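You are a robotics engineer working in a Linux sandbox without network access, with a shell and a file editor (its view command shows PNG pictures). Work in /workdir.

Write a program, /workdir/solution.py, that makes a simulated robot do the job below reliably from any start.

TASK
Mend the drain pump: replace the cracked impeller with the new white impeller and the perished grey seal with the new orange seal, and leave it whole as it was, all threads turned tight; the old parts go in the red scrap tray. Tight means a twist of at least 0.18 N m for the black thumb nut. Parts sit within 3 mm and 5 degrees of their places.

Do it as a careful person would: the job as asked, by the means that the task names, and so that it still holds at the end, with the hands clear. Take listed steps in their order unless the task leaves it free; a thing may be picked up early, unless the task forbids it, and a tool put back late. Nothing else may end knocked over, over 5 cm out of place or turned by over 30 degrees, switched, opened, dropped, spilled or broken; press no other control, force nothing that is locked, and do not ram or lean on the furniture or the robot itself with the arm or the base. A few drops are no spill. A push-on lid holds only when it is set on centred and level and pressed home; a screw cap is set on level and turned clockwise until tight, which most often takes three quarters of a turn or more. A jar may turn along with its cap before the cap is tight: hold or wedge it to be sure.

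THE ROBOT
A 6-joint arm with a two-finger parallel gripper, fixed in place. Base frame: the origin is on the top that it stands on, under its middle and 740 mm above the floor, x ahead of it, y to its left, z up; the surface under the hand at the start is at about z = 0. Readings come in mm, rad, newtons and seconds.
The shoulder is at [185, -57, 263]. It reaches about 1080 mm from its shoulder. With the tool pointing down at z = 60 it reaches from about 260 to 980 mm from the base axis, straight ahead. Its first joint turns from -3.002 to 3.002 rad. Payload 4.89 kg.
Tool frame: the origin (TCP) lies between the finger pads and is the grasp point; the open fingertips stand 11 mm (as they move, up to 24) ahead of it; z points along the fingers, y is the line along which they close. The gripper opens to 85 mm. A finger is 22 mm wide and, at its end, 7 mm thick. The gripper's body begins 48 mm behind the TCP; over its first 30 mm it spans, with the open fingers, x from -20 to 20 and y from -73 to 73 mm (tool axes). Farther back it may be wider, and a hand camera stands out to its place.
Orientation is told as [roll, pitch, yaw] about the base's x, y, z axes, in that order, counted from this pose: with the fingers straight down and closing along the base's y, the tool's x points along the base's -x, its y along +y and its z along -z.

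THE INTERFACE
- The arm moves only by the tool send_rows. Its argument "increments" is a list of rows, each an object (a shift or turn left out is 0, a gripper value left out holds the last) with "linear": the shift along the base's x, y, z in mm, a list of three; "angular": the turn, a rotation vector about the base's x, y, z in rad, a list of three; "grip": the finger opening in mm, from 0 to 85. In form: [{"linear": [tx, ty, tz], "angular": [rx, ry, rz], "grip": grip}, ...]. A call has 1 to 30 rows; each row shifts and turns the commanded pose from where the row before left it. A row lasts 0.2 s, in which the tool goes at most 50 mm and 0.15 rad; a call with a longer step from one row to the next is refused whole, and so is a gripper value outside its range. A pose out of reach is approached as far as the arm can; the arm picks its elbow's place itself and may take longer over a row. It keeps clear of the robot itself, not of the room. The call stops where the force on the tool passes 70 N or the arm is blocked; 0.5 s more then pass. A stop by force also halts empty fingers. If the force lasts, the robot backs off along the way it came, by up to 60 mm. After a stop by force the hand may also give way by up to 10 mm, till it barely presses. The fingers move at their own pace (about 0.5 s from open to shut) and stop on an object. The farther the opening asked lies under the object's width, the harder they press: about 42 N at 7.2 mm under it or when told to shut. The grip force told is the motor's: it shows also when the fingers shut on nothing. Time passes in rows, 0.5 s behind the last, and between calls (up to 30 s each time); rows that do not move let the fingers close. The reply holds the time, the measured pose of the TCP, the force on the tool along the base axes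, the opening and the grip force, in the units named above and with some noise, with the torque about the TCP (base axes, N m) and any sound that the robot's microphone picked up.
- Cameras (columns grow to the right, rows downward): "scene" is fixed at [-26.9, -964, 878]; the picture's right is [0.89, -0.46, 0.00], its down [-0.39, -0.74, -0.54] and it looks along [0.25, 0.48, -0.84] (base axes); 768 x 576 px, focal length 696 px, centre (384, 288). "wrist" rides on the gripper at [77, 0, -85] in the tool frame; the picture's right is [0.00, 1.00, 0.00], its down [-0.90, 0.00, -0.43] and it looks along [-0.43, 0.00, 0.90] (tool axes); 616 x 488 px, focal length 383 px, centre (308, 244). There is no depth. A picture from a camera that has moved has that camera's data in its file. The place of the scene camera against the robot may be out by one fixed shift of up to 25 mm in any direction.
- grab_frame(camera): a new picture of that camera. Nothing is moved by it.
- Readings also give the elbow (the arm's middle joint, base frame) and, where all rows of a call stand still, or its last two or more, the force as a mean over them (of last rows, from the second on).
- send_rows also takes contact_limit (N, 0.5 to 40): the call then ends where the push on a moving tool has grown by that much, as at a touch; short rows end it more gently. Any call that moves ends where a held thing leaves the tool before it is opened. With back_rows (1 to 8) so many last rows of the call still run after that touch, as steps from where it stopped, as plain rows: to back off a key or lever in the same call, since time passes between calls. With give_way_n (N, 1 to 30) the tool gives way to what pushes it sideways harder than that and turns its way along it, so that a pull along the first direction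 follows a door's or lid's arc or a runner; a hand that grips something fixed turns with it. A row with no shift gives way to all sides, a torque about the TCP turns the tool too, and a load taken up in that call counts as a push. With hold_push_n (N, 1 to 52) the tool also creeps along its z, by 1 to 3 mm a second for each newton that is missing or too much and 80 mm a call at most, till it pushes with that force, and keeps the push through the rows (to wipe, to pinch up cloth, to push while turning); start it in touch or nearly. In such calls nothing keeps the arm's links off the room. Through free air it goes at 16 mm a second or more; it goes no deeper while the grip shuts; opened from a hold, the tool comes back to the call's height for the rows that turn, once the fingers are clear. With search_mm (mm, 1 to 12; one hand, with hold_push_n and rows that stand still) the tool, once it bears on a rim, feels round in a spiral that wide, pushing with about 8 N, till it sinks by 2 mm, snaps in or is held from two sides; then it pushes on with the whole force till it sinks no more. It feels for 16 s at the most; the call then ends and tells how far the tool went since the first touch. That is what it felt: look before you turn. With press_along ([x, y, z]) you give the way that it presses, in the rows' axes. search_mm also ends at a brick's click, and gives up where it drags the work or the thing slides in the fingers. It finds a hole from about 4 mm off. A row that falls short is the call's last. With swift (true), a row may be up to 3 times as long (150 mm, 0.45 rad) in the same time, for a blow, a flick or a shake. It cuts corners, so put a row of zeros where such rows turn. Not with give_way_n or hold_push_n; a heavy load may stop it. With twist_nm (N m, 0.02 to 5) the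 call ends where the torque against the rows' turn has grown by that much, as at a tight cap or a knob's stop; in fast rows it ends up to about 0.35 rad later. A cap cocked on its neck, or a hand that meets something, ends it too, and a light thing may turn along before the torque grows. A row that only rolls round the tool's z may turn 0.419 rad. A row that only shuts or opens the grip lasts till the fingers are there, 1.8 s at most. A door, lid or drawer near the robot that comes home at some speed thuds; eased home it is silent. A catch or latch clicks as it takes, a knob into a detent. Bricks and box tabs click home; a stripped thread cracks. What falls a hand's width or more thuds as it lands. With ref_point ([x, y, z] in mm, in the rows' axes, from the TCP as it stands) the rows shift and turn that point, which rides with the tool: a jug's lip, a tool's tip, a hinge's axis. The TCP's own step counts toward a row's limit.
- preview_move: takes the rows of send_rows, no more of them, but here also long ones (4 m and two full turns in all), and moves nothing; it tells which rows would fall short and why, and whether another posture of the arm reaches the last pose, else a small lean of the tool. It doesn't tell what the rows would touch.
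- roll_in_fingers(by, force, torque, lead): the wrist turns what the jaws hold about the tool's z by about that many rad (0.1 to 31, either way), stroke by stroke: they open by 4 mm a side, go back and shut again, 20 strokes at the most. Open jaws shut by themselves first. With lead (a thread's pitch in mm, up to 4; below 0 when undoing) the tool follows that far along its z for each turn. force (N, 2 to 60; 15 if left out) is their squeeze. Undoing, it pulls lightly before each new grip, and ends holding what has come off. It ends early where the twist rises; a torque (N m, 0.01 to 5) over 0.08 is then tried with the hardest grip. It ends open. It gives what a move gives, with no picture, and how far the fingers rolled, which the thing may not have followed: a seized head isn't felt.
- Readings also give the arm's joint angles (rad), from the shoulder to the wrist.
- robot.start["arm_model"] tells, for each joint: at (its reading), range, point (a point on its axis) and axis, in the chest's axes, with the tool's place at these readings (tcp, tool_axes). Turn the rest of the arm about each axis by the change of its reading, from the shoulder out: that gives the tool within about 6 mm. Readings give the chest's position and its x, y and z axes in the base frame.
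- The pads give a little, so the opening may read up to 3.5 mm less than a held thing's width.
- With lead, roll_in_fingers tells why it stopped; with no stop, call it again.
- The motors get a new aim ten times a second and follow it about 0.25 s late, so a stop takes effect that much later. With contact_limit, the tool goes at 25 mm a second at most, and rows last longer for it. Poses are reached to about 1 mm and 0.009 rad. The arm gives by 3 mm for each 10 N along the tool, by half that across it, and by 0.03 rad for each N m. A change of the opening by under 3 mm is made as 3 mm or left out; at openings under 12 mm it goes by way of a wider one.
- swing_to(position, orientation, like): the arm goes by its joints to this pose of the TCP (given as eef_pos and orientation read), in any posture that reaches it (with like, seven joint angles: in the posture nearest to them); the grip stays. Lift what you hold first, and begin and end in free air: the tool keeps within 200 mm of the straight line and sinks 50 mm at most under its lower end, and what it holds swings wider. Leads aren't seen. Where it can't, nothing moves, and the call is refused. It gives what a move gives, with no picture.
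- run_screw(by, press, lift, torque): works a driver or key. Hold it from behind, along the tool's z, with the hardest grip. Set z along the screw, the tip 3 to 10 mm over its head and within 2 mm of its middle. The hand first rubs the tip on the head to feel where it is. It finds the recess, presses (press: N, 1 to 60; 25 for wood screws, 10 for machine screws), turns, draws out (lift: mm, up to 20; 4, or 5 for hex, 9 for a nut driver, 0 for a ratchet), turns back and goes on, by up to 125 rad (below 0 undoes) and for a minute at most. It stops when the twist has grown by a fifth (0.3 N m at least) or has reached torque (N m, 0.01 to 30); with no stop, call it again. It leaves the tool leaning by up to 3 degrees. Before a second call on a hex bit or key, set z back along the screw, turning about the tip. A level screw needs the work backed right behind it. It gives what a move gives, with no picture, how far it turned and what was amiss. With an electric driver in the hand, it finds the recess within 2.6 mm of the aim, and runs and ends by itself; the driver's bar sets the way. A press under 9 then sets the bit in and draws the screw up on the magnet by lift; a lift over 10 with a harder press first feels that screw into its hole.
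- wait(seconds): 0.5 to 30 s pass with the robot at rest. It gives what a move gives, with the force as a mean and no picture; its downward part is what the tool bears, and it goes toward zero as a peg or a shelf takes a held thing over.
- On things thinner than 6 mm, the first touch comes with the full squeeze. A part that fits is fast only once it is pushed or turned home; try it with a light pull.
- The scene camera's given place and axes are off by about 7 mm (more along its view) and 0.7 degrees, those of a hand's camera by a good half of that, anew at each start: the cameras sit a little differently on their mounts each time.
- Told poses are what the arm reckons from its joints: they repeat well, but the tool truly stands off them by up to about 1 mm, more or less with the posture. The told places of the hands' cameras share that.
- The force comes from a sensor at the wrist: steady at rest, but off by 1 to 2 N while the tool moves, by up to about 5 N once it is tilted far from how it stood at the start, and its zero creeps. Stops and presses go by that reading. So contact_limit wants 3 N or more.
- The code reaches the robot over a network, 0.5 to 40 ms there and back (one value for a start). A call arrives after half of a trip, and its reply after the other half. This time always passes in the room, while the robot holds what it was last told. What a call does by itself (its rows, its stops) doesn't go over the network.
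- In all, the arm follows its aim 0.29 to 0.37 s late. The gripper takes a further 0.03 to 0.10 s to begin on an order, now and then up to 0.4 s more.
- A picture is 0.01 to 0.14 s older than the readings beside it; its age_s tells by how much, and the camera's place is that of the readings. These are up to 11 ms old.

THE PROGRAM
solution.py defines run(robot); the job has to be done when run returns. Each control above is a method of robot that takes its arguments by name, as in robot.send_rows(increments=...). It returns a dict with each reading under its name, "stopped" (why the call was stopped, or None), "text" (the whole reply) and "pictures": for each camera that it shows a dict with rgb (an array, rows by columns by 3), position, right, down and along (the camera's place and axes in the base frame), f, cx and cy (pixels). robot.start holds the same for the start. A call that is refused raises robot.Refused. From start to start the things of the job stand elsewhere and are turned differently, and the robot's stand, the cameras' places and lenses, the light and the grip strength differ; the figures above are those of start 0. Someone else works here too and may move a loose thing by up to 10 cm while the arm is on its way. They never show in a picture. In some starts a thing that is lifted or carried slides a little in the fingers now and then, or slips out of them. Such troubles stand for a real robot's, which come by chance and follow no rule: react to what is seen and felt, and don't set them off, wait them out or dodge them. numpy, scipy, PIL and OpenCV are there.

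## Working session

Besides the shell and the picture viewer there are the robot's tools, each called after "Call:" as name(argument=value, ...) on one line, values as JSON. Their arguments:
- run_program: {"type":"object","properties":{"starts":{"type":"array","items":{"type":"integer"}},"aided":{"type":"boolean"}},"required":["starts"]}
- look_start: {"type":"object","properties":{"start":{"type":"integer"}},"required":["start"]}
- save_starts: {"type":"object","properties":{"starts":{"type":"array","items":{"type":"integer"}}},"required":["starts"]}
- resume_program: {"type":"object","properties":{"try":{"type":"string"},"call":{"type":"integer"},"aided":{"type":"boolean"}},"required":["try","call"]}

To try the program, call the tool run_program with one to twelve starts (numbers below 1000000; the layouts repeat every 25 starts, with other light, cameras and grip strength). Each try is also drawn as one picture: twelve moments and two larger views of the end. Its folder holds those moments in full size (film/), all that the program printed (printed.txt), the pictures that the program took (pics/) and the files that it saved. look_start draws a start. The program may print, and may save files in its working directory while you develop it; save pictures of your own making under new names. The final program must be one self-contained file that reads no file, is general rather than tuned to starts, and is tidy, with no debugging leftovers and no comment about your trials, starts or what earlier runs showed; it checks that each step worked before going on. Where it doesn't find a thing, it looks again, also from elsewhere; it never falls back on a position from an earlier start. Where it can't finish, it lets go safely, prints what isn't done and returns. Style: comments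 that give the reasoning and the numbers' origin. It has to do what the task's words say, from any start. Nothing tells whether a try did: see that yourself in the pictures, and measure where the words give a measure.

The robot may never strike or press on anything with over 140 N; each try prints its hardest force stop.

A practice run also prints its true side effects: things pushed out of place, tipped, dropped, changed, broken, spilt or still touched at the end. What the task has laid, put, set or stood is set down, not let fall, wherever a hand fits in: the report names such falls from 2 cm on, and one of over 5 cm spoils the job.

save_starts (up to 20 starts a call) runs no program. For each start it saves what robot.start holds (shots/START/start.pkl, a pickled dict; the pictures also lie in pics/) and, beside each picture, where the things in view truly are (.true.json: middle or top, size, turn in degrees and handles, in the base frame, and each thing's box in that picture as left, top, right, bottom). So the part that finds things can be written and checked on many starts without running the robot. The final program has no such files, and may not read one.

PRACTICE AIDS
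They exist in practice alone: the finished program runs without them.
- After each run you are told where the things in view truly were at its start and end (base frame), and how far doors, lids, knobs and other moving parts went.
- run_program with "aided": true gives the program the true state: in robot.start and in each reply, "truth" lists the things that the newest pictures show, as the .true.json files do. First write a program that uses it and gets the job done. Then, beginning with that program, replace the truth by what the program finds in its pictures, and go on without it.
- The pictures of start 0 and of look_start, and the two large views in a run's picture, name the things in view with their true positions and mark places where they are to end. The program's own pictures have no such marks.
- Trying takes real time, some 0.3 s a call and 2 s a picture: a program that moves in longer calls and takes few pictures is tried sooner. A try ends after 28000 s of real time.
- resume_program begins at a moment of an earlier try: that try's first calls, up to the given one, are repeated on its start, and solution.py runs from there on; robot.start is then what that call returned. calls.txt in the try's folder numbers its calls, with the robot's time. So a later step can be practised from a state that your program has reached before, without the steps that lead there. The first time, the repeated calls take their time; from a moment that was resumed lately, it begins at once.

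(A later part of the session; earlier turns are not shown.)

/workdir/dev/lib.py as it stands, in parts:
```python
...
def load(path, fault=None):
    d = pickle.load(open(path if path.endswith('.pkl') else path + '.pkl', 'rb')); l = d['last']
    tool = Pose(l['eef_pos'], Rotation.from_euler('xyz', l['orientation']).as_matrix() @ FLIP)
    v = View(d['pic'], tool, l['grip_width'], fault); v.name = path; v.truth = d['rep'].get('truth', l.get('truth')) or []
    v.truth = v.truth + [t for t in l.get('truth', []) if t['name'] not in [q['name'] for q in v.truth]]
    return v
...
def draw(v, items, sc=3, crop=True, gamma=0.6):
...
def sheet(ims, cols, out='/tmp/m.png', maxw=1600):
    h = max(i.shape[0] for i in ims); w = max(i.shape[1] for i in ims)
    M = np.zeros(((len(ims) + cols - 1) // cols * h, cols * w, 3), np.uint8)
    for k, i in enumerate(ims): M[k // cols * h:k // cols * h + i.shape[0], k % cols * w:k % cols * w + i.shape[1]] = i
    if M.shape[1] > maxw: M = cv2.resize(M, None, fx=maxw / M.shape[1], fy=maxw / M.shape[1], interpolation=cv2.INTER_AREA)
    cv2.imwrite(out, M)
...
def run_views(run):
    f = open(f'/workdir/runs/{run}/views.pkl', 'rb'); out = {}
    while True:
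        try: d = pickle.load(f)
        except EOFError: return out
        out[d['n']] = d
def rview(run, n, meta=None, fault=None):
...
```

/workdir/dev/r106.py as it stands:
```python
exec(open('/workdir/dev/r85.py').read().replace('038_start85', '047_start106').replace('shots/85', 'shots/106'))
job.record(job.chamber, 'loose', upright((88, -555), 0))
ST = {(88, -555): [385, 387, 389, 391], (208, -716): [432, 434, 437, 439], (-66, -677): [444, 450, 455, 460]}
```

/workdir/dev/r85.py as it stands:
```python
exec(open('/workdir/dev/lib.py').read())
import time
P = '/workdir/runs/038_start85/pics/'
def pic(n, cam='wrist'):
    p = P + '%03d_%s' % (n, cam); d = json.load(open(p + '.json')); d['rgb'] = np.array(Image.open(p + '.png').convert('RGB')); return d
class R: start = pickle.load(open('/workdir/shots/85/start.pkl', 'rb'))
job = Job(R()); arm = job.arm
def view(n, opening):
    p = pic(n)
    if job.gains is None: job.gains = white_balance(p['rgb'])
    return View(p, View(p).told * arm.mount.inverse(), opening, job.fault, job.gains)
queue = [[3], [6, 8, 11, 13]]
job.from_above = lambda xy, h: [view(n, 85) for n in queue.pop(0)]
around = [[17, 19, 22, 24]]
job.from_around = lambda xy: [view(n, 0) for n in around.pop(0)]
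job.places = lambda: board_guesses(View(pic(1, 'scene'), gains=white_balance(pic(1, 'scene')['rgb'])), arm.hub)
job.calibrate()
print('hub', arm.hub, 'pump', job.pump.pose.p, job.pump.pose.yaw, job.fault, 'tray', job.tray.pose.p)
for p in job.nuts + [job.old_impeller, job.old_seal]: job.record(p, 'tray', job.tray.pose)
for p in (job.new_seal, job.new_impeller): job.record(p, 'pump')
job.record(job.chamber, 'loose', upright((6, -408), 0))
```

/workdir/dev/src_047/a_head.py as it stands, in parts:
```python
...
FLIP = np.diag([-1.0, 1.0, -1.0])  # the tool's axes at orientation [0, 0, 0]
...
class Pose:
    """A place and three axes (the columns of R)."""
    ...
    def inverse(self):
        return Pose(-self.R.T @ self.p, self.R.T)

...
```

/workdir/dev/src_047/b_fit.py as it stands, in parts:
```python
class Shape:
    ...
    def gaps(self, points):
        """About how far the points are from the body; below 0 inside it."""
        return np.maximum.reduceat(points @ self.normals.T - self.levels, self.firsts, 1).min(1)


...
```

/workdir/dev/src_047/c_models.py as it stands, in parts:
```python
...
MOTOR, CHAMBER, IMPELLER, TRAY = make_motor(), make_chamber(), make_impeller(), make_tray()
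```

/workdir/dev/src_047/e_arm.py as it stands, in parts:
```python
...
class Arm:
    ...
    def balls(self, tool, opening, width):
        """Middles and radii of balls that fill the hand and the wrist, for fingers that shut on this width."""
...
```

```bash
cd /workdir && awk '$1>=109 && $1<=126' runs/051_start106/log.txt | grep -v "= fit\|check_load" | cut -c1-230; awk '$1==66 || $1==83' runs/051_start106/log.txt | cut -c1-200; cat > /tmp/q.py <<'E'
exec(open('/workdir/dev/lib.py').read())
meta = run_views('051_start106')
true = Pose(*pickle.load(open('/tmp/p106.pkl', 'rb')))
print(sorted(meta))
sheet([draw(rview('051_start106', n, meta), [(CHAMBER, true)], 1, False) for n in (66, 83, 100, 115)], 2)
E
python3 /tmp/q.py
```

```text
 109  857.9 w 492     . preview ok
 109  857.9 w 492    < best (<423.9 -240.6 48.9 y0.528 l1.050>v)
 110  860.4 w 497    . 8r [96.3, -766.5, 382.6] [-0.026, -0.721, -1.204] F[1.6, -1.0, 0.3] Tz-0.09 g65.2/44 j-0.48   
 110  860.4 w 497        TRUTH grey pump chamber [([91.0, -774.0, 352.0], 177.0, 136)]
 111  867.1 w 514    . 30r [425.0, -274.6, 382.6] [-0.119, 0.951, 0.363] F[1.5, -2.9, -1.2] Tz-0.37 g64.8/42 j-0.72   
 111  867.1 w 514        TRUTH grey pump chamber [([400.0, -296.0, 380.0], -38.0, 42)]
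 112  868.4 w 516    . 3r [423.0, -240.7, 383.0] [0.011, 1.051, 0.541] F[1.8, -3.6, -1.9] Tz-0.48 g64.8/43 j-0.68   
 112  868.4 w 516        TRUTH grey pump chamber [([399.0, -264.0, 383.0], -33.0, 37)]
 113  881.1 w 542    . 30r [423.2, -241.2, 83.3] [0.0, 1.047, 0.525] F[1.4, -3.2, -1.4] Tz-0.42 g64.8/42 j-0.67  {'contact_limit': 10} 
 113  881.1 w 542        TRUTH grey pump chamber [([399.0, -264.0, 83.0], -33.0, 37)]
 114  882.2 w 544    . 1r [423.2, -241.2, 73.2] [0.0, 1.047, 0.525] F[1.6, -3.6, -1.0] Tz-0.45 g64.8/42 j-0.67  {'contact_limit': 10} 
 114  882.2 w 544        TRUTH grey pump chamber [([399.0, -264.0, 73.0], -33.0, 37)]
 115  882.2 w 545    . picture wrist
 115  882.2 w 546    > set_down <421.6 -241.7 27.9 y-0.436 l0.607> loose
 115  882.2 w 546     > lower <425.2 -240.9 51.7 y0.490 l1.087>v 3
 116  884.9 w 552      . 4r [425.3, -240.1, 59.5] [0.064, 1.091, 0.548] F[1.5, -3.3, -1.4] Tz-0.45 g64.8/42 j-0.62  {'contact_limit': 3} 
 116  884.9 w 552          TRUTH grey pump chamber [([400.0, -262.0, 61.0], -35.0, 34)]
 117  886.0 w 554      . 2r [425.6, -241.7, 54.5] [0.075, 1.084, 0.556] F[1.7, -3.5, -1.6] Tz-0.47 g64.8/42 j-0.63  {'contact_limit': 3} 
 117  886.0 w 554          TRUTH grey pump chamber [([401.0, -263.0, 55.0], -35.0, 35)]
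 118  887.1 w 557      . 2r [424.7, -240.1, 52.0] [0.049, 1.086, 0.534] F[1.6, -3.3, -2.0] Tz-0.45 g64.8/42 j-0.62  {'contact_limit': 3} 
 118  887.1 w 557          TRUTH grey pump chamber [([400.0, -262.0, 53.0], -35.0, 35)]
 118  887.1 w 557     < lower False
 118  887.1 w 557     > feel 21.15
 119  888.5 w 562      . 21r [424.4, -240.2, 48.6] [0.049, 1.086, 0.532] F[1.7, -3.2, 0.2] Tz-0.45 g64.8/43 j-0.62 in row 5: the force on the tool changed by as much a {'contact_limit': 3.0} 
 119  888.5 w 562          TRUTH grey pump chamber [([400.0, -262.0, 50.0], -35.0, 35)]
 119  888.5 w 562     < feel True
 119  888.5 w 562     > let_go loose <421.6 -241.7 27.9 y-0.436 l0.607>
 119  888.5 w 562      > ease 
 120  889.6 w 566       . 2r [424.4, -240.2, 48.6] [0.049, 1.086, 0.532] F[1.32, -3.42, -0.27] Tz-0.42 g64.8/43 j-0.62   
 120  889.6 w 566      > record chamber loose <421.6 -241.7 27.9 y-0.436 l0.607>
 121  890.7 w 570      . 1r [424.4, -240.2, 48.6] [0.049, 1.086, 0.534] F[1.44, -3.4, -0.66] Tz-0.43 g80.8/0 j-0.62   
 121  890.7 w 570          TRUTH grey pump chamber [([406.0, -253.0, 51.0], -40.0, 21)]
 122  893.0 w 579      . 4r [452.1, -225.7, 65.3] [0.045, 1.082, 0.529] F[0.1, -3.3, 0.5] Tz-0.47 g80.8/0 j-0.58  {'contact_limit': 10} 
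 122  893.0 w 579          TRUTH grey pump chamber [([414.0, -254.0, 51.0], -35.0, 24)]
 122  893.0 w 579          TRUTH drain pump leaflet [([597.0, -440.0, 133.0], -92.0, 0)]
 122  893.0 w 579     > locate chamber
 122  893.0 w 579      > hunt chamber [420.3, -239.71]
 123  895.4 w 584       . 8r [451.9, -225.9, 362.1] [0.059, 1.086, 0.541] F[1.5, -2.9, -1.9] Tz-0.42 g80.8/0 j-0.58   
 123  895.4 w 584           TRUTH grey pump chamber [([390.0, -264.0, 49.0], -53.0, 56)]
 124  899.3 w 590       . 16r [420.8, -239.8, 362.2] [0.002, -0.002, 1.447] F[0.0, 0.5, 0.4] Tz0.02 g0.0/31 j-2.35   
 125  900.8 w 592       . 4r [420.1, -239.9, 254.5] [-0.002, -0.002, 1.447] F[-0.1, 0.2, 0.3] Tz0.02 g0.0/31 j-2.35   
 126  900.8 w 593       . picture wrist
  66  748.3 w 300     . picture wrist
  66  748.3 w 300     > follow chamber View
  66  748.3 w 300      = fit (View) Shape <103.3 -786.6 61.6 y-0.334 l0.762>v -> (<102.8 -787.1 61.6 y-0.304 l0.762>v, 0.43)
  66  748.3 w 300      = fit (View) Shape <102.5 -786.6 61.6 y-0.334 l0.762>v -> (<102.8 -787.1 61.6 y-0.302 l0.762>v, 0.43)
  66  748.3 w 300     < follow False
  66  748.3 w 300    ! line_up Lost("the picture doesn't show the chamber")
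  66  748.3 w 300   ! pick_up Lost("the picture doesn't show the chamber")
  66  748.3 w 300  ! fetch Lost("the picture doesn't show the chamber")
  66  748.3 w 300 ! put_on Lost("the picture doesn't show the chamber")
  66  748.3 w 300 > recover Lost
  66  748.3 w 300  > withdraw 
  83  798.2 w 384     . picture wrist
  83  798.2 w 384     > follow chamber View
  83  798.2 w 384      = fit (View) Shape <103.3 -786.8 61.5 y-0.342 l0.774>v -> (<102.5 -786.3 61.5 y-0.364 l0.774>v, 0.37)
  83  798.2 w 384      = fit (View) Shape <102.4 -786.0 61.5 y-0.342 l0.774>v -> (<102.6 -786.6 61.5 y-0.324 l0.774>v, 0.39)
  83  798.2 w 384     < follow False
  83  798.2 w 384    ! line_up Lost("the picture doesn't show the chamber")
  83  798.2 w 384   ! pick_up Lost("the picture doesn't show the chamber")
  83  798.2 w 384  ! fetch Lost("the picture doesn't show the chamber")
  83  798.2 w 384 ! put_on Lost("the picture doesn't show the chamber")
  83  798.2 w 384 > recover Lost
  83  798.2 w 384  > withdraw 
[1, 4, 6, 8, 10, 12, 15, 17, 19, 21, 23, 25, 27, 29, 35, 40, 42, 44, 47, 49, 51, 53, 55, 57, 59, 61, 66, 72, 74, 76, 78, 83, 89, 91, 93, 95, 100, 106, 115, 126, 128, 130, 132, 139, 145, 151, 169]
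```

View /tmp/m.png

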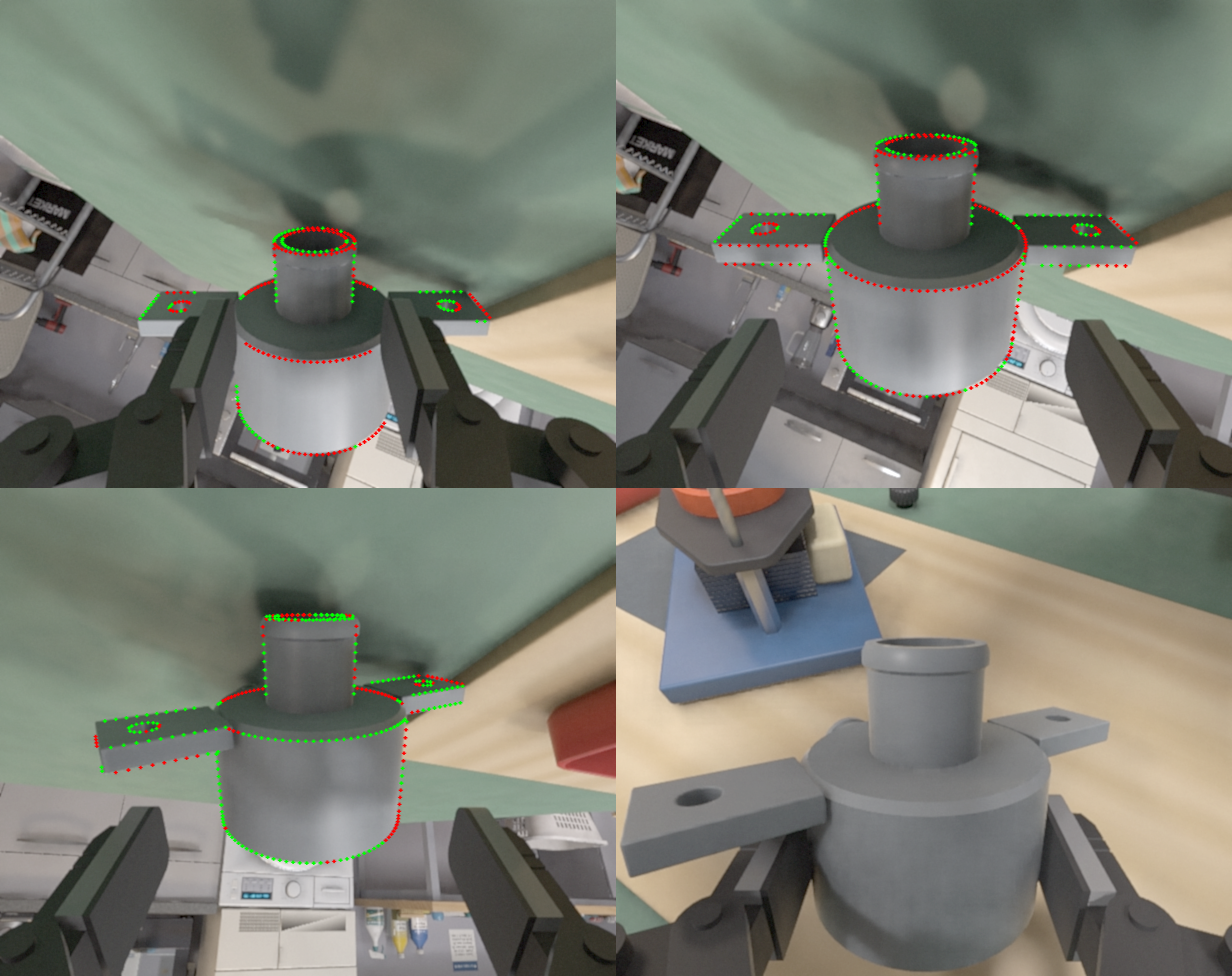

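```bash
cd /workdir && cat > /tmp/q.py <<'E'
exec(open('/workdir/dev/r106.py').read())
for pos, ori in [([424.4, -240.2, 48.6], [0.049, 1.086, 0.534]), ([452.1, -225.7, 65.3], [0.045, 1.082, 0.529]), ([452.1, -225.7, 125.3], [0.045, 1.082, 0.529])]:
    tool = Pose(pos, Rotation.from_euler('xyz', ori).as_matrix() @ FLIP)
    m, rad = job.arm.balls(tool, 82, 66.2); g = job.ground.gaps(m) - rad; k = g.argmin()
    print(round(g[k]), m[k], rad[k], tool.inverse()(m[k]))
meta = run_views('051_start106')
for n, d in meta.items():
    for t in d['truth'] or []:
        if 'leaflet' in t['name']: print(n, t.get('centre'), t.get('size'), end=' | ')
E
python3 /tmp/q.py; ls runs/051_start106/film
```

```text
hub [60.1  0.2] pump [ 304.12 -431.63    0.  ] -2.3197156191530213 [ 0.29 -0.37  9.2   0.    0.   -0.  ] tray [ 269.83 -692.15    9.  ]
12 [ 573.67 -162.75  137.04] 50.0 [  -0.    0. -190.]
15 [ 641.86 -127.38  178.82] 55.0 [   0.    0. -242.]
25 [ 641.86 -127.38  238.82] 55.0 [   0.    0. -242.]
15 [594.0, -441.0, 133.0] [420.0, 193.0, 265.0] | 17 [594.0, -441.0, 133.0] [420.0, 193.0, 265.0] | 19 [594.0, -441.0, 133.0] [420.0, 193.0, 265.0] | 21 [594.0, -441.0, 133.0] [420.0, 193.0, 265.0] | 47 [594.0, -441.0, 133.0] [420.0, 193.0, 265.0] | 49 [594.0, -441.0, 133.0] [420.0, 193.0, 265.0] | 51 [594.0, -441.0, 133.0] [420.0, 193.0, 265.0] | 53 [594.0, -441.0, 133.0] [420.0, 193.0, 265.0] | 115 [594.0, -441.0, 133.0] [420.0, 193.0, 265.0] | 126 [597.0, -440.0, 133.0] [420.0, 193.0, 265.0] | 128 [597.0, -440.0, 133.0] [420.0, 193.0, 265.0] | 130 [597.0, -440.0, 133.0] [420.0, 193.0, 265.0] | 132 [597.0, -440.0, 133.0] [420.0, 193.0, 265.0] | 139 [597.0, -440.0, 133.0] [420.0, 193.0, 265.0] | 145 [597.0, -440.0, 133.0] [420.0, 193.0, 265.0] | 151 [597.0, -440.0, 133.0] [420.0, 193.0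, 265.0] | 169 [597.0, -440.0, 133.0] [420.0, 193.0, 265.0] | 00_571s.png
01_575s.png
02_608s.png
03_641s.png
04_675s.png
05_711s.png
06_748s.png
07_798s.png
08_847s.png
09_893s.png
10_940s.png
11_990s.png
```

```bash
cd /workdir && ls && ls dev src && cat dev/build.sh && wc -l src/*.py && ls runs | tail -30
```

```text
dev
pics
runs
shots
solution.py
src
start0
dev:
ba.py
base.py
brief.sh
build.sh
c1.py
cases.pkl
cases.py
drop_poses.pkl
drops.pkl
e1.py
e10.py
e11.py
e12.py
e2.py
e3.py
e4.py
e5.py
e6.py
e7.py
e8.py
e9.py
faults.pkl
final_044.py
final_047.py
h1.py
h2.py
h3.py
h4.py
h5.py
key.sh
layouts.pkl
lib.py
mont.py
r106.py
r106b.py
r85.py
show.sh
src_018
src_019
src_024
src_027
src_038
src_044
src_047
t1.py
t10.py
t11.py
t12.py
t13.py
t14.py
t15.py
t16.py
t17.py
t18.py
t19.py
t2.py
t20.py
t21.py
t22.py
t23.py
t3.py
t4.py
t5.py
t6.py
t7.py
t8.py
t9.py
trace.py
tw.py
x0.py
x1.py
x2.py
x3.py
x4.py
x5.py
x6.py

src:
a_head.py
b_fit.py
c_models.py
d_search.py
e_arm.py
f_cell.py
g_job.py
#!/bin/bash
# build.sh [final|extra.py]
cd /workdir
if [ "$1" = final ]; then cat src/*.py > solution.py; else cat src/*.py $1 dev/trace.py > solution.py; fi
python3 -m pyflakes solution.py 2>/dev/null; python3 -c "import runpy,os; os.chdir('/tmp'); runpy.run_path('/workdir/solution.py')"; wc -l solution.py
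   99 src/a_head.py
  300 src/b_fit.py
   60 src/c_models.py
  320 src/d_search.py
  235 src/e_arm.py
  374 src/f_cell.py
  490 src/g_job.py
 1878 total
044_start98
045_start10
045_start12
045_start16
045_start20
045_start22
045_start3
045_start8
045_start85
046_start10
046_start3
046_start35
046_start38
046_start49
046_start60
047_start100
047_start101
047_start102
047_start103
047_start104
047_start105
047_start106
047_start107
047_start108
047_start109
047_start110
047_start99
049_start106
050_start106
051_start106
```

```bash
cd /workdir && cat src/a_head.py src/e_arm.py
```

```text
"""Mends the drain pump: a new impeller and a new seal go in, the old ones into the scrap tray.

The thumb nuts and the chamber are taken off and set aside, the worn parts are laid in the tray, the
new ones are pressed home, and the chamber is put back the same way round and screwed down.

Things are found by drawing the edges of simple models onto the wrist camera's pictures; the camera
itself is first calibrated on the pump. A thing is looked at again just before it is touched, and
each step is checked by a picture, the fingers' width, a height or a force. After a mishap the
program finds out how things stand now, and goes on from there.

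Units are mm, rad, N and N m; places are in the robot's base frame.
"""
import contextlib
import copy
import itertools
import math

import cv2
import numpy as np
from scipy.spatial.transform import Rotation

PI = math.pi
UP = np.array([0.0, 0.0, 1.0])
FLIP = np.diag([-1.0, 1.0, -1.0])  # the tool's axes at orientation [0, 0, 0]


def wrap(angle, period=2 * PI):
    return (angle + period / 2) % period - period / 2


def turn(vector):
    return Rotation.from_rotvec(vector).as_matrix()


def rotvec(axes):
    return Rotation.from_matrix(axes).as_rotvec()


def unit(v):
    return v / (np.linalg.norm(v, axis=-1, keepdims=True) + 1e-12)


class Pose:
    """A place and three axes (the columns of R)."""

    def __init__(self, p, R=np.eye(3)):
        self.p, self.R = np.array(p, float), R

    def __call__(self, points):
        return np.asarray(points, float) @ self.R.T + self.p

    def __mul__(self, other):
        return Pose(self(other.p), self.R @ other.R)

    def inverse(self):
        return Pose(-self.R.T @ self.p, self.R.T)

    def moved(self, step):
        """Shifted by step[:3] and turned on the spot by step[3:], in the outer axes."""
        return Pose(self.p + step[:3], turn(step[3:]) @ self.R)

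    def raised(self, dz):
        return Pose(self.p + dz * UP, self.R)

    def ahead(self, mm):
        """Shifted along its own z."""
        return Pose(self(mm * UP), self.R)

    def at_height(self, z):
        return self.raised(z - self.p[2])

    def angle_to(self, other):
        return np.linalg.norm(rotvec(other.R @ self.R.T))

    @property
    def yaw(self):
        return math.atan2(-self.R[0, 1], self.R[1, 1])

    @property
    def tilt(self):
        """A thing's angle from standing upright."""
        return math.acos(np.clip(self.R[2, 2], -1, 1))

    @property
    def lean(self):
        """The tool's angle from pointing straight down."""
        return PI - self.tilt


ORIGIN = Pose([0, 0, 0])


def upright(xy, z, yaw=0.0):
    return Pose([xy[0], xy[1], z], turn(yaw * UP))


def hand(xy, z, yaw, pitch=0.0):
    """The tool pointing down, pitched about the line along which it closes."""
    return Pose([xy[0], xy[1], z], turn(yaw * UP) @ turn([0, pitch, 0]) @ FLIP)


class Mishap(Exception):
    """A step went wrong in a way that a fresh look and another try may mend."""


class Dropped(Mishap):
    """What the hand carried has left it."""


class OutOfReach(Mishap):
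    """The arm has gone as far toward a place as it can."""


STILL = {}  # a row that doesn't move
ROLL = 2.85  # the wrist rolls to 3.05 rad either way
WRIST = 242.0  # its middle lies this far behind the TCP
CRAMPED = 400.0  # with the wrist nearer to its first axis, the arm may meet the mast behind it
STANDOFF = 35.0  # from so far short of a part the camera sees it whole, and the fingertips are clear of it
STIFFNESS = np.array([6.5, 6.5, 3.0])  # N per mm, with the tool pointing down


class Arm:
    """Moves in the base frame. Every move counts from the measured pose, so errors don't add up."""

    def __init__(self, robot):
        self.robot, start = robot, robot.start
        self.heard, self.carrying = '', False
        self.note(start)
        model = start['arm_model']
        self.hub = (start['chest position'] + np.array(model['point'][0]) @ start['chest axes'])[:2]
        # The wrist stands this far beside the plane in which the arm bends.
        self.side = abs(np.subtract(model['tcp'], model['point'][0]) @ model['axis'][1])
        self.mount = self.tool.inverse() * View(start['pictures']['wrist']).told

    def note(self, reply):
        self.tool = Pose(reply['eef_pos'], Rotation.from_euler('xyz', reply['orientation']).as_matrix() @ FLIP)
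        self.opening, self.roll = reply['grip_width'], reply['joint angles'][6]
        self.force, self.twist = np.array(reply.get('mean force', reply['contact_force'])), reply['torque'][2]
        self.heard += str(reply.get('heard', ''))
        self.stopped = reply['stopped'] or next((key for key in reply if 'out of reach' in key), '')

    def call(self, rows, **options):
        try:
            self.note(self.robot.send_rows(increments=rows, **options))
        except self.robot.Refused as refusal:
            raise Mishap(f'a move was refused ({refusal})') from None

    def send(self, rows, **options):
        """Runs the rows and tells whether they all ran."""
        for first in range(0, len(rows), 30):
            self.call(rows[first:first + 30], **options)
            stopped = self.stopped
            if self.carrying and 'left the tool' in stopped:
                self.call([STILL] * 3)  # emptied fingers shut in this time
            if self.carrying and self.opening < 3:
                raise Dropped('the part slipped from the fingers')
            if 'blocked' in stopped:
                raise Mishap('the arm was blocked')
            if stopped:
                return False
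        return True

    # The arm's build

    def heading(self, tool):
        """The first joint's angle at this pose."""
        x, y = tool.ahead(-WRIST).p[:2] - self.hub
        return math.atan2(y, x) - math.asin(min(1.0, self.side / math.hypot(x, y)))

    def hinge(self, tool):
        """The axis about which shoulder and elbow bend at this pose."""
        return turn(self.heading(tool) * UP)[:, 1]

    def roll_at(self, tool):
        x, y, _ = self.hinge(tool) @ tool.R
        return math.atan2(x, y)

    def rolled(self, xy, z, roll, pitch=0.0):
        """The pose at this place in which the wrist has about this roll."""
        return hand(xy, z, self.heading(hand(xy, z, 0)) - roll, pitch)

    def balls(self, tool, opening, width):
        """Middles and radii of balls that fill the hand and the wrist, for fingers that shut on this width."""
        pad, tip = opening / 2, tip_ahead(width)
        finger = [(x, pad + 3.5, tip - back, 3.5) for x in (-7.5, 0, 7.5) for back in (3.5, 10.5, 17.5)]
        finger += [(x, pad + 8, tip - 28, 10) for x in (-3, 3)] + [(0, pad + 12, tip - 50, 16), (0, 52, -42, 21)]
        body = [(0, 0, -back, r) for back, r in ((68, 20), (95, 42), (140, 42), (190, 50), (WRIST, 55))]
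        camera = [(82, 0, -92, 28)]
        balls = np.array(finger + [(x, -y, z, r) for x, y, z, r in finger] + body + camera)
        # The joint before the wrist lies 100 mm from it, and the forearm ends beside that.
        hinge = self.hinge(tool)
        joint = tool.ahead(-WRIST).p + 100 * unit(np.cross(hinge, tool.R[:, 2]))
        return np.vstack([tool(balls[:, :3]), joint, joint - self.side * hinge]), np.r_[balls[:, 3], 55, 55]

    # Moves

    def path(self, start, goal, step=45.0, angle=0.14):
        """Rows that go round the robot, and turn the way that keeps the wrist off its stops.

        The lean is counted from the bearing, not from the hand's turn, so that the wrist doesn't swing about.
        """
        def polar(pose):
            x, y = pose.p[:2] - self.hub
            bearing, lean = math.atan2(y, x), pose.lean * unit(np.cross(pose.R[:, 2], UP))
            yaw = Pose(pose.p, turn(-lean) @ pose.R).yaw
            return np.r_[math.hypot(x, y), bearing, pose.p[2], yaw, turn(-bearing * UP) @ lean]

        begin = polar(start)
        change = polar(goal) - begin
        change[1] = wrap(change[1])
        way_round = wrap(self.heading(goal) - self.heading(start)) - self.roll_at(goal) + self.roll_at(start)
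        change[3] = way_round + wrap(change[3] - way_round)
        length = np.linalg.norm([change[0], change[1] * (begin[0] + max(0, change[0])), change[2]])
        sweep = abs(change[3]) + np.linalg.norm(change[4:]) + abs(change[1]) * max(start.lean, goal.lean)
        count = max(1, math.ceil(max(length / step, sweep / angle)))
        rows, last = [], start
        for share in np.arange(1, count + 1) / count:
            r, bearing, z, yaw, *lean = begin + share * change
            xy = self.hub + [r * math.cos(bearing), r * math.sin(bearing)]
            here = Pose([*xy, z], turn(turn(bearing * UP) @ lean) @ turn(yaw * UP) @ FLIP)
            rows.append({'linear': (here.p - last.p).tolist(), 'angular': rotvec(here.R @ last.R.T).tolist()})
            last = here
        return rows

    def reaches(self, goal, clear):
        """Whether the hand can come down short of a pose, go into it along its fingers, and rise from it."""
        short, z = goal.ahead(-STANDOFF), clear + 150 * goal.lean
        stops = [self.tool, short.at_height(z), short, goal, goal.at_height(z)]
        rows = [row for start, end in zip(stops, stops[1:]) for row in self.path(start, end, 120, 0.6)]
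        try:
            return 'would fall short' not in self.robot.preview_move(increments=rows)
        except self.robot.Refused:
            return False

    def go(self, goal, opening=None):
        """A move through free air, as far as the arm reaches. Tells whether it got there."""
        for _ in range(3):
            rows = self.path(self.tool, goal) + [STILL]
            if opening is not None:
                rows[0]['grip'] = opening
            if self.send(rows) or 'reach' in self.stopped:
                return not self.stopped
            # Fingertips that pressed on a part count as having held it; that stop is harmless.
            if self.stopped and 'left the tool' not in self.stopped:
                break
        raise Mishap('the arm met something on its way')

    def cross(self, goal, opening):
        """A move high up. Where the direct way is barred, it goes upright and farther from the mast behind the arm."""
        if self.go(goal, opening):
            return
        for pose in (self.tool, goal):
            x, y = pose.p[:2] - self.hub
            xy = self.hub + turn(-0.1 * math.atan2(y, x) * UP)[:2, :2] @ (x, y)
            self.go(self.rolled(xy, pose.p[2], self.roll_at(pose)), opening)
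        self.go(goal)

    def creep(self, goal, limit, step):
        """A slow move that ends at a touch. Tells whether it did."""
        self.send(self.path(self.tool, goal, step), contact_limit=limit)
        return 'force' in self.stopped

    def feel(self, z, limit=3.0, step=1.5):
        return self.creep(self.tool.at_height(z), limit, step)

    def rise(self, z):
        if self.tool.p[2] < z - 3:
            self.go(self.tool.at_height(z))

    def travel(self, goal, clear, opening=None):
        """Up to the clear height, across, and down by feel; a small correction is made where the hand is."""
        def far():
            return np.linalg.norm((goal.p - self.tool.p)[:2]) > 12 or self.tool.angle_to(goal) > 0.2

        # A leaning hand swings its wrist wide and low.
        over, high = max(goal.p[2], clear + 150 * goal.lean), clear + 150 * max(goal.lean, self.tool.lean)
        if far() or over == goal.p[2]:
            self.rise(high)
            self.cross(goal.at_height(max(over, high)), opening)
            if high > over + 5:
                self.go(goal.at_height(over))
        elif opening is not None and abs(opening - self.opening) > 2:
            self.grip(opening)
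        if goal.p[2] < over:
            if far():
                raise OutOfReach("the hand didn't get over its place")
            if self.creep(goal, 10, 10):
                raise Mishap('the hand met something on its way down')

    def settle(self, goal):
        """A move ends up to 1 mm off its aim; a few small ones halve that."""
        for _ in range(3):
            if np.abs(goal.p - self.tool.p).max() < 0.5 and self.tool.angle_to(goal) < 0.012:
                return
            self.send(self.path(self.tool, goal))

    def lower(self, goal, limit=5.0, up=UP):
        """Comes down on the goal, mending its line on the way. Tells whether it touched.

        The joints' play depends on the way they last moved, so the corrections go downward too.
        """
        for above in (8, 3, 0):
            if (self.tool.p - goal.p) @ up > above + 1 or above == 0:
                if self.creep(Pose(goal.p + above * up, goal.R), limit, 4 if above else 1.5):
                    return True
        return False

    def ease(self):
        """Gives way to what pushes on the hand, so that it doesn't jump when the fingers open."""
        for _ in range(3):
            self.send([STILL, STILL])
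            if np.abs(self.force).max() < 2 + 5 * self.tool.lean:  # leaning puts the sensor off
                return
            self.send([{'linear': np.clip(0.9 * self.force / STIFFNESS, -15, 15).tolist()}])

    def grip(self, opening, rest=0):
        self.send([{'grip': opening}] + [STILL] * rest)

    def spin(self, angle, lead=0.0, step=0.41, **options):
        """Turns about the vertical, rising by lead for each turn anticlockwise."""
        count = max(1, math.ceil(abs(angle) / step))
        row = {'angular': [0, 0, angle / count], 'linear': [0, 0, lead * angle / count / (2 * PI)]}
        return self.send([row] * count, **options)

    def press(self, force):
        """Pushes down ever harder, till something snaps home or the force is reached."""
        self.heard = ''
        for _ in range(30):
            if self.force[2] > force or 'snap' in self.heard:
                return
            # Pushed along the tool, the arm also leans sideways; that is taken out as it comes.
            shift = np.clip(0.7 * self.force / STIFFNESS, -1, 1)
            shift[2] = -np.clip((force + 2 - self.force[2]) / STIFFNESS[2], 0.7, 2.5)
            self.send([{'linear': shift.tolist()}, STILL, STILL])
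```

```bash
cd /workdir && cat src/f_cell.py
```

```text
class Lost(Mishap):
    """A sign that a thing isn't where it was thought to be."""

    def __init__(self, thing, sign="the picture doesn't show the"):
        super().__init__(f'{sign} {thing.name}')
        self.thing = thing


class Unfinished(Exception):
    """The job can't go on."""


AROUND = np.arange(12) * PI / 6


class Grasp:
    """A way to hold a part, which is this wide there.

    The pads pinch it within span of this level over its origin, so far aside from its axis, and
    their tips reach this deep past the pinch.
    """

    def __init__(self, width, opening, level, span, depth, aside=0.0, yaws=AROUND):
        self.width, self.opening, self.level, self.span = width, opening, level, span
        self.depth, self.aside, self.yaws = depth, aside, yaws

    def tool(self, yaw, pitch=0.0):
        """The tool's pose in the part's frame."""
        return hand((0, 0), self.level, yaw, pitch) * Pose([0, self.aside, self.depth - tip_ahead(self.width)])

    def bite(self, held):
        """How far the pinch lies inside the pads' edges, with the part at this pose in the tool's frame."""
        x, _, z = held(np.outer(self.level + np.linspace(-1, 1, 5) * self.span, UP)).T
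        return np.minimum(11 - np.abs(x), tip_ahead(self.width) - z).max()


class Thing(Kind):
    """One thing of the job. It is fitted with the first of its grasps; others serve when it has tipped.

    where is 'pump', 'hand', 'loose' or 'tray'. Before it is pressed or screwed home it stands proud of its seat.
    """

    def __init__(self, name, kind, grasps=(), seat=None, proud=0.0, where='loose'):
        super().__init__(*kind)
        self.name, self.grasps, self.seat, self.proud, self.where = name, grasps, seat, proud, where
        self.pose = None
        # The share of its edges that it must show; a large thing meets few by chance.
        self.enough = 0.45 if self.radius > 60 else 0.6


def make_nut(name, x):
    return Thing(name, (NUT, is_dark, (25, 25), 15, 18), [Grasp(26.3, 38, 12, 4, 6)], Pose([x, 0, EAR]), THREAD, 'pump')


def make_wheel(name, colour, where):
    """An impeller is held by its hub, the fingertips just over the vanes, or else across its disc."""
    yaws = np.arange(8) * PI / 4
    grasps = [Grasp(14.8, 26, 19.5, 3, 5, yaws=yaws[::2]), Grasp(38.0, 50, 1, 0, 6, yaws=yaws)]
    kind = (IMPELLER, colour, (34, 34), 6, 24.7, PI / 2, HUB)
    return Thing(name, kind, grasps, Pose([0, 0, IMPELLER_SEAT]), 1.5, where)


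def make_ring(name, colour, where):
    """A seal is held by its wall, as it squashes when held across."""
    grasps = [Grasp(6.7, 16, 9, 2.5, 3.2, aside=24.3)]
    return Thing(name, (SEAL, colour, (54, 54), 10, 12), grasps, Pose([0, 0, FLANGE]), 8, where)


def make_cover(name):
    """The chamber is held by its inlet, best so that the camera sees both ears, or else by its skirt."""
    grasps = [Grasp(30.7, 45, 62, 6, 8, yaws=(PI / 2, -PI / 2)), Grasp(30.7, 45, 62, 6, 8), Grasp(66.2, 82, 20, 15, 8)]
    return Thing(name, (CHAMBER, is_grey, (100, 60), 40, 70, 2 * PI, POT), grasps, Pose([0, 0, FLANGE]), 0, 'pump')


SEEN = 0.55  # the pump shows 0.7 of its edges and more; other things seldom match half of them
ROUND_THE_WRIST = (-2.35, -0.8, 0.8, 2.35)


class Cell:
    """Keeps track of where everything is, and finds what isn't where it was."""

    def __init__(self, robot):
        self.robot, self.arm = robot, Arm(robot)
        self.fault, self.gains, self.ground = np.zeros(6), None, None
        self.load = self.grasp = self.held = None  # what the hand carries, how, and its pose in the tool's frame
        self.pump = Thing('pump', (MOTOR, is_blue, (170, 120), 23, 145, 2 * PI))
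        self.tray = Thing('scrap tray', (TRAY, is_red, (150, 120), 25, 28, PI))
        self.nuts = [make_nut('first thumb nut', STUD_X), make_nut('second thumb nut', -STUD_X)]
        self.chamber = make_cover('chamber')
        self.old_impeller = make_wheel('cracked impeller', is_stained, 'pump')
        self.new_impeller = make_wheel('new impeller', is_pale, 'loose')
        self.old_seal = make_ring('perished seal', is_dull, 'pump')
        self.new_seal = make_ring('new seal', is_orange, 'loose')
        self.parts = self.nuts + [self.chamber, self.old_impeller, self.new_impeller, self.old_seal, self.new_seal]
        self.pump.shape = self.pump_with()

    # What is where

    def pump_with(self, but=None):
        shape = MOTOR
        for part in self.parts:
            covered = self.chamber.where == 'pump' and part not in self.nuts + [self.chamber]
            if part.where == 'pump' and part is not but and not covered:
                shape = shape.plus(part.shape, part.seat)
        return shape

    def record(self, part, where, pose=None):
        part.where, part.pose = where, pose
        self.load = part if where == 'hand' else None
        self.arm.carrying = where == 'hand'
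        self.pump.shape = self.pump_with()

    def seat(self, part):
        return self.pump.pose * part.seat

    def bodies(self, but):
        """The shapes and poses of all that stands about."""
        loose = [(t.shape, t.pose) for t in [self.tray] + self.parts if t is not but and t.pose]
        return [(self.pump_with(but), self.pump.pose)] + loose

    def scene(self, but):
        scene = Shape()
        for shape, pose in self.bodies(but):
            scene = scene.plus(shape, pose)
        return scene

    def clear(self):
        """The TCP's height at which the hand and its load pass over everything."""
        if not self.load:
            return 200.0
        swing = np.linalg.norm(self.held(self.load.shape.corners), axis=1).max()
        return max(200.0, self.scene(None).corners[:, 2].max() + swing + 14)

    # Pictures

    def look(self):
        picture = self.robot.grab_frame(camera='wrist')['pictures']['wrist']
        if self.gains is None:
            self.gains = white_balance(picture['rgb'])
        view = View(picture, self.arm.tool, self.arm.opening, self.fault, self.gains)
        if not self.load:
            return view
        self.check_load(view)
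        return view.behind(self.load.shape, view.tool * self.held)

    def check_load(self, view):
        """Finds how the load sits now. It can slide along the pads, swing between them and roll on them."""
        near, part, pivot = view.from_tool(), self.load, Pose([0, 0, tip_ahead(self.arm.opening) - 4])

        def fitted(guess, freedom, reaches):
            held, share = part.turned_in(near, fit([near], part.core, guess, freedom, reaches=reaches)[0])
            return evidence([near], part.shape, held), share, held

        fits = [fitted(self.held, (1, 0.5, 0, 0, 0, 0), (3, 2, 2, 1.5))]
        steady = fits[0][1] > 0.6  # most edges still lie as they did, so a wide swing is unlikely
        tries = [slide(near, part.core, pivot.moved([0, 0, down, 0, swing, 0]) * pivot.inverse() * self.held, 7)
                 for down in (-3, 0, 3, 6, 9) for swing in ([0] if steady else np.arange(-4, 5) * 0.1)]
        for _, guess in sorted(tries, key=lambda t: -t[0])[:4]:
            merit, share, held = fitted(guess, (2, 1, 2, 0.02, 0.05, 0), (6, 4, 3, 2, 2, 1.5))
            # A freer fit meets up to 4 in 100 edges more by chance.
            fits.append((merit - 0.045 - 0.5 * steady * (self.held.inverse() * held).tilt, share, held))
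        _, share, held = max(fits, key=lambda f: f[0])
        if share > 0.4:
            self.held = held

    def from_above(self, xy, height):
        """Pictures straight down on a place, with the hand on each side of the camera in turn."""
        out = np.asarray(xy)[:2] - self.arm.hub
        xy = self.arm.hub + unit(out) * np.clip(np.linalg.norm(out), 430, 720)
        for roll in sorted(ROUND_THE_WRIST, reverse=self.arm.roll > 0):
            eye = self.arm.rolled(xy, height, roll, self.arm.mount.tilt)
            self.arm.travel(eye * Pose(-self.arm.mount.p), LEAFLET, None if self.load else 85)
            yield self.look()

    def from_around(self, xy):
        """Close pictures of a place, from four sides and two heights, or from as near as the arm gets."""
        place, out = np.r_[xy[:2], 0], np.r_[xy[:2] - self.arm.hub, 0]
        # Near the robot's foot the wrist stays farther out, and the hand leans toward the place.
        aside = unit(out) * max(0, CRAMPED - np.linalg.norm(out))
        for roll in sorted(ROUND_THE_WRIST, reverse=self.arm.roll > 0):
            back = 255 if abs(roll) > PI / 2 else 215
            axes = turn(np.cross(UP, aside) / (back + WRIST)) @ self.arm.rolled(place + aside, 0, roll).R
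            with contextlib.suppress(OutOfReach):
                self.arm.travel(Pose(place, axes).ahead(-back), self.clear(), 0)
            yield self.look()

    # Finding things

    def places(self):
        """Where the pump may stand: by the fixed camera, else anywhere in front of the robot."""
        picture = self.robot.grab_frame(camera='scene')['pictures']['scene']
        yield from board_guesses(View(picture, gains=white_balance(picture['rgb'])), self.arm.hub)
        for bearing in (0, -0.7, -1.4, 0.7, 1.4):
            yield self.arm.hub + 560 * np.array([math.cos(bearing), math.sin(bearing)])

    def find_pump(self):
        """Gives the pump's pose, and pictures from right over it that all bear it out."""
        shape = self.pump.shape
        for place in self.places():
            for view in self.from_above(place, 580):
                ground = Ground([view], place, self.arm.hub)
                found = sightings([view], self.pump, ground.chart, ground.room > 0, lambda xy: 0.0)
                if found and found[0][0] > SEEN:
                    high = list(self.from_above(found[0][1].p, 580))
                    fits = [fit([v], shape, slide(v, shape, found[0][1], 30, (-0.03, 0, 0.03))[1]) for v in high]
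                    if min(share for _, share in fits) > SEEN + 0.05:
                        return upright(np.mean([pose.p for pose, _ in fits], 0), 0, fits[0][0].yaw), high
        raise Unfinished('the pump is nowhere to be seen')

    def calibrate(self):
        """Finds how the wrist camera truly sits, from views of the pump from all sides and two heights."""
        (pose, high), shape = self.find_pump(), self.pump.shape
        views = high + list(self.from_around(pose.p))
        # The camera's place is told to about 4 mm and 0.4 degrees.
        trust, matches = np.array([6, 6, 6, 0.015, 0.015, 0.015]), []
        for view in views:
            points, pixels, normals = view.outline(shape, slide(view, shape, pose, 20, (-0.03, 0, 0.03))[1])
            matches.append((view, points, pixels, normals, np.ones(len(points))))
        pose, fault = solve(matches, pose, (20, 20, 0, 0, 0, 0.1), self.fault, trust)
        for view in views:
            view.fault = fault
        pose, _ = fit(views, shape, pose, trust=trust, reaches=(6, 5, 4, 3, 3, 2, 2, 1.5))
        # The pump may have been moved between two of the pictures.
        if min(agreement(view, shape, pose) for view in views) < SEEN:
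            raise Mishap("the pictures of the pump don't agree")
        self.pump.pose, self.fault = pose, views[0].fault
        self.ground = Ground(high, pose.p, self.arm.hub)
        for thing in (self.tray, self.new_seal, self.new_impeller):
            if not self.spot(thing, high):
                self.search(thing)

    def vacant(self, thing):
        """The mask of where a thing may be: on the work top, save where others are known to be."""
        allowed = self.ground.room > 0
        for other in [self.pump, self.tray] + self.parts:
            if other is not thing and other.pose:
                allowed = allowed & (self.ground.chart.away(other.pose.p) > 0.5 * other.size[1])
        return allowed

    def spot(self, thing, views):
        """Looks for an upright thing all over these views."""
        height = (lambda xy: 0.0) if thing is self.pump else self.ground.height
        found = sightings(views, thing, self.ground.chart, self.vacant(thing), height)
        if found and found[0][0] > thing.enough:
            thing.pose = found[0][1]
            return True
        return False

    def search(self, thing):
        """Looks from above: round the pump, then on all sides of it."""
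        middle = self.pump.pose.p
        for place, height in [(middle, 580)] + [(middle + 200 * out, 460) for out in compass(4)]:
            for view in self.from_above(place, height):
                if self.spot(thing, [view]):
                    return
        raise Unfinished(f'the {thing.name} is nowhere to be seen')

    def survey(self):
        """Checks from above whether anything has been moved."""
        views = list(self.from_above(self.pump.pose.p, 520))
        for thing in [self.pump, self.tray] + self.parts:
            if thing.where == 'loose' and thing.pose and thing.pose.tilt < 0.05:
                if not any(self.follow(thing, view) for view in views):
                    self.spot(thing, views)

    def boxes(self, part, xy, scene):
        """Where round a place a part may lie, the nearest first: on the ground, and on what stands there."""
        steps = [np.array([x, y]) for x in range(-2, 3) for y in range(-2, 3) if abs(x * y) < 4]
        for step in sorted(steps, key=np.linalg.norm):
            middle = xy + step * BOX[:2]
            if self.ground.chart.at(self.ground.room, middle) > -BOX[0] / 2:
                near = np.linalg.norm(scene.corners[:, :2] - middle, axis=1) < BOX[0]
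                for z in np.arange(BOARD, scene.corners[near, 2].max(initial=BOARD) + 1, BOX[2]):
                    yield np.r_[middle, z + part.top / 2 + 4]

    def can_lie(self, part, pose, scene):
        """A part can't be off the work top, be sunk into it or into other things, nor be where its twin is."""
        corners, middle = pose(part.shape.corners), part.middle(pose)
        twins = [other.middle(other.pose or self.seat(other)) for other in self.parts
                 if other.shape is part.shape and other is not part]
        return (self.ground.chart.at(self.ground.room, middle) > -10
                and np.all(corners[:, 2] > self.ground.height(corners, -8) - 3) and scene.gaps(corners).min() > -4
                and all(np.linalg.norm(twin - middle) > 10 for twin in twins))

    def hunt(self, part, xy):
        """Searches round a place. What it finds far out or faintly, it looks at again from right there."""
        scene = self.scene(part)
        for _ in range(2):
            views = [view.behind(scene) for view in self.from_around(xy)]
            hunt = Hunt(views, part, lambda pose: self.can_lie(part, pose, scene))
            pose = hunt.through(self.boxes(part, xy, scene))
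            if not pose or (hunt.merit > 0.55 and np.linalg.norm(part.middle(pose)[:2] - xy) < 60):
                break
            xy = part.middle(pose)[:2]
        return pose

    def stations(self, part, was):
        """Where to search: where the part was, then where its colour stands out from above, then all over."""
        ground, chart = self.ground, self.ground.chart
        reach = chart.away(self.arm.hub)
        barred = (ground.room < 0) | (ground.free < 20) | (reach < 300) | (reach > 820)
        grid = chart.peaks(-chart.away(was) - 1e4 * barred, -800, 150, 24)
        yield from grid[:1]
        paint = chart.paint(list(self.from_above(was, 560)), part.colour, part.level)
        for xy in chart.peaks(chart.patches(paint, part.size)[0] * self.vacant(part), 0.1, 100, 3):
            yield from chart.peaks(-chart.away(xy) - 1e4 * barred, -100, 1, 1)
        yield from grid[1:]

    def locate(self, part):
        """Finds a part that has fallen or been moved, however it lies."""
        was = part.pose or self.seat(part)
        for station in self.stations(part, was.p):
            pose = self.hunt(part, station)
            if pose:
                return self.found(part, pose, was)
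        raise Unfinished(f'the {part.name} is nowhere to be seen')

    def found(self, part, pose, was):
        """Records where a part turned up."""
        middle, axis = part.middle(pose), pose.R[:, 2]
        if not part.period:
            # A seal is the same either way up. A round part is best gripped along its level diameter.
            axis = -axis if part.shape is SEAL and axis[2] < 0 else axis
            axes = turn(math.atan2(axis[1], axis[0]) * UP) @ turn([0, math.acos(np.clip(axis[2], -1, 1)), 0])
            pose = Pose(middle, axes).ahead(-part.top / 2)
        if np.linalg.norm(middle - part.middle(was)) < 3 and axis @ was.R[:, 2] > 0.99:
            part.enough -= 0.1  # it was there after all, and shows few of its edges in this place
        stands = pose.tilt * part.radius < 2.5  # as near as the pictures tell
        if stands:
            z, floor = middle[2] - part.top / 2, self.ground.height(middle)
            pose = upright(middle, floor if abs(z - floor) < 2.5 else z, pose.yaw)
        off_seat = pose.p - self.seat(part).p
        in_tray = np.all(np.abs(self.tray.pose.inverse()(middle)) < (70, 55, 22))
        if stands and math.hypot(*off_seat[:2]) < 3 and -4 < off_seat[2] < part.proud + 3:
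            self.record(part, 'pump')
        else:
            self.record(part, 'tray' if in_tray and part.where == 'tray' else 'loose', pose)

    def follow(self, thing, view):
        """Corrects a thing's pose by a view. Tells whether it is still near where it was."""
        if thing is not self.pump:
            view = view.behind(self.scene(thing))
        pose, share = fit([view], thing.shape, thing.pose)
        if share < 0.7:
            turns = np.array([0, -4, 4]) / thing.radius if thing.period else (0.0,)
            other, better = fit([view], thing.shape, slide(view, thing.shape, thing.pose, 12, turns)[1])
            if better > share:
                pose, share = other, better
        if share > thing.enough:
            thing.pose = pose
        return share > thing.enough

    def on_seat(self, part, view):
        """A part's pose on or just over its seat, as a close view shows it."""
        view, seat = view.behind(self.pump_with(part), self.pump.pose), self.seat(part)
        freedom = (1, 1, 2, 0.03, 0.03, 0) if part.shape is SEAL else (0.3, 0.3, 2, 0, 0, 0)
        fits = [fit([view], part.core, seat.raised(up), freedom) for up in np.arange(0, part.proud + 2, 3)]
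        pose, share = part.turned_in(view, max(fits, key=lambda f: f[1])[0])
        if share < part.enough - 0.1:
            raise Lost(part)
        return pose

    def line_up(self, thing, goal, opening=None):
        """Brings the hand to goal(), which depends on where the thing is, till a picture confirms it."""
        for _ in range(5):
            self.arm.travel(goal(), self.clear(), opening)
            view = self.look()
            if not self.follow(thing, view):
                raise Lost(thing)
            if np.linalg.norm(goal().p - self.arm.tool.p) < 6 and self.arm.tool.angle_to(goal()) < 0.1:
                return view
        raise Mishap(f"the hand doesn't get to the {thing.name}")
```

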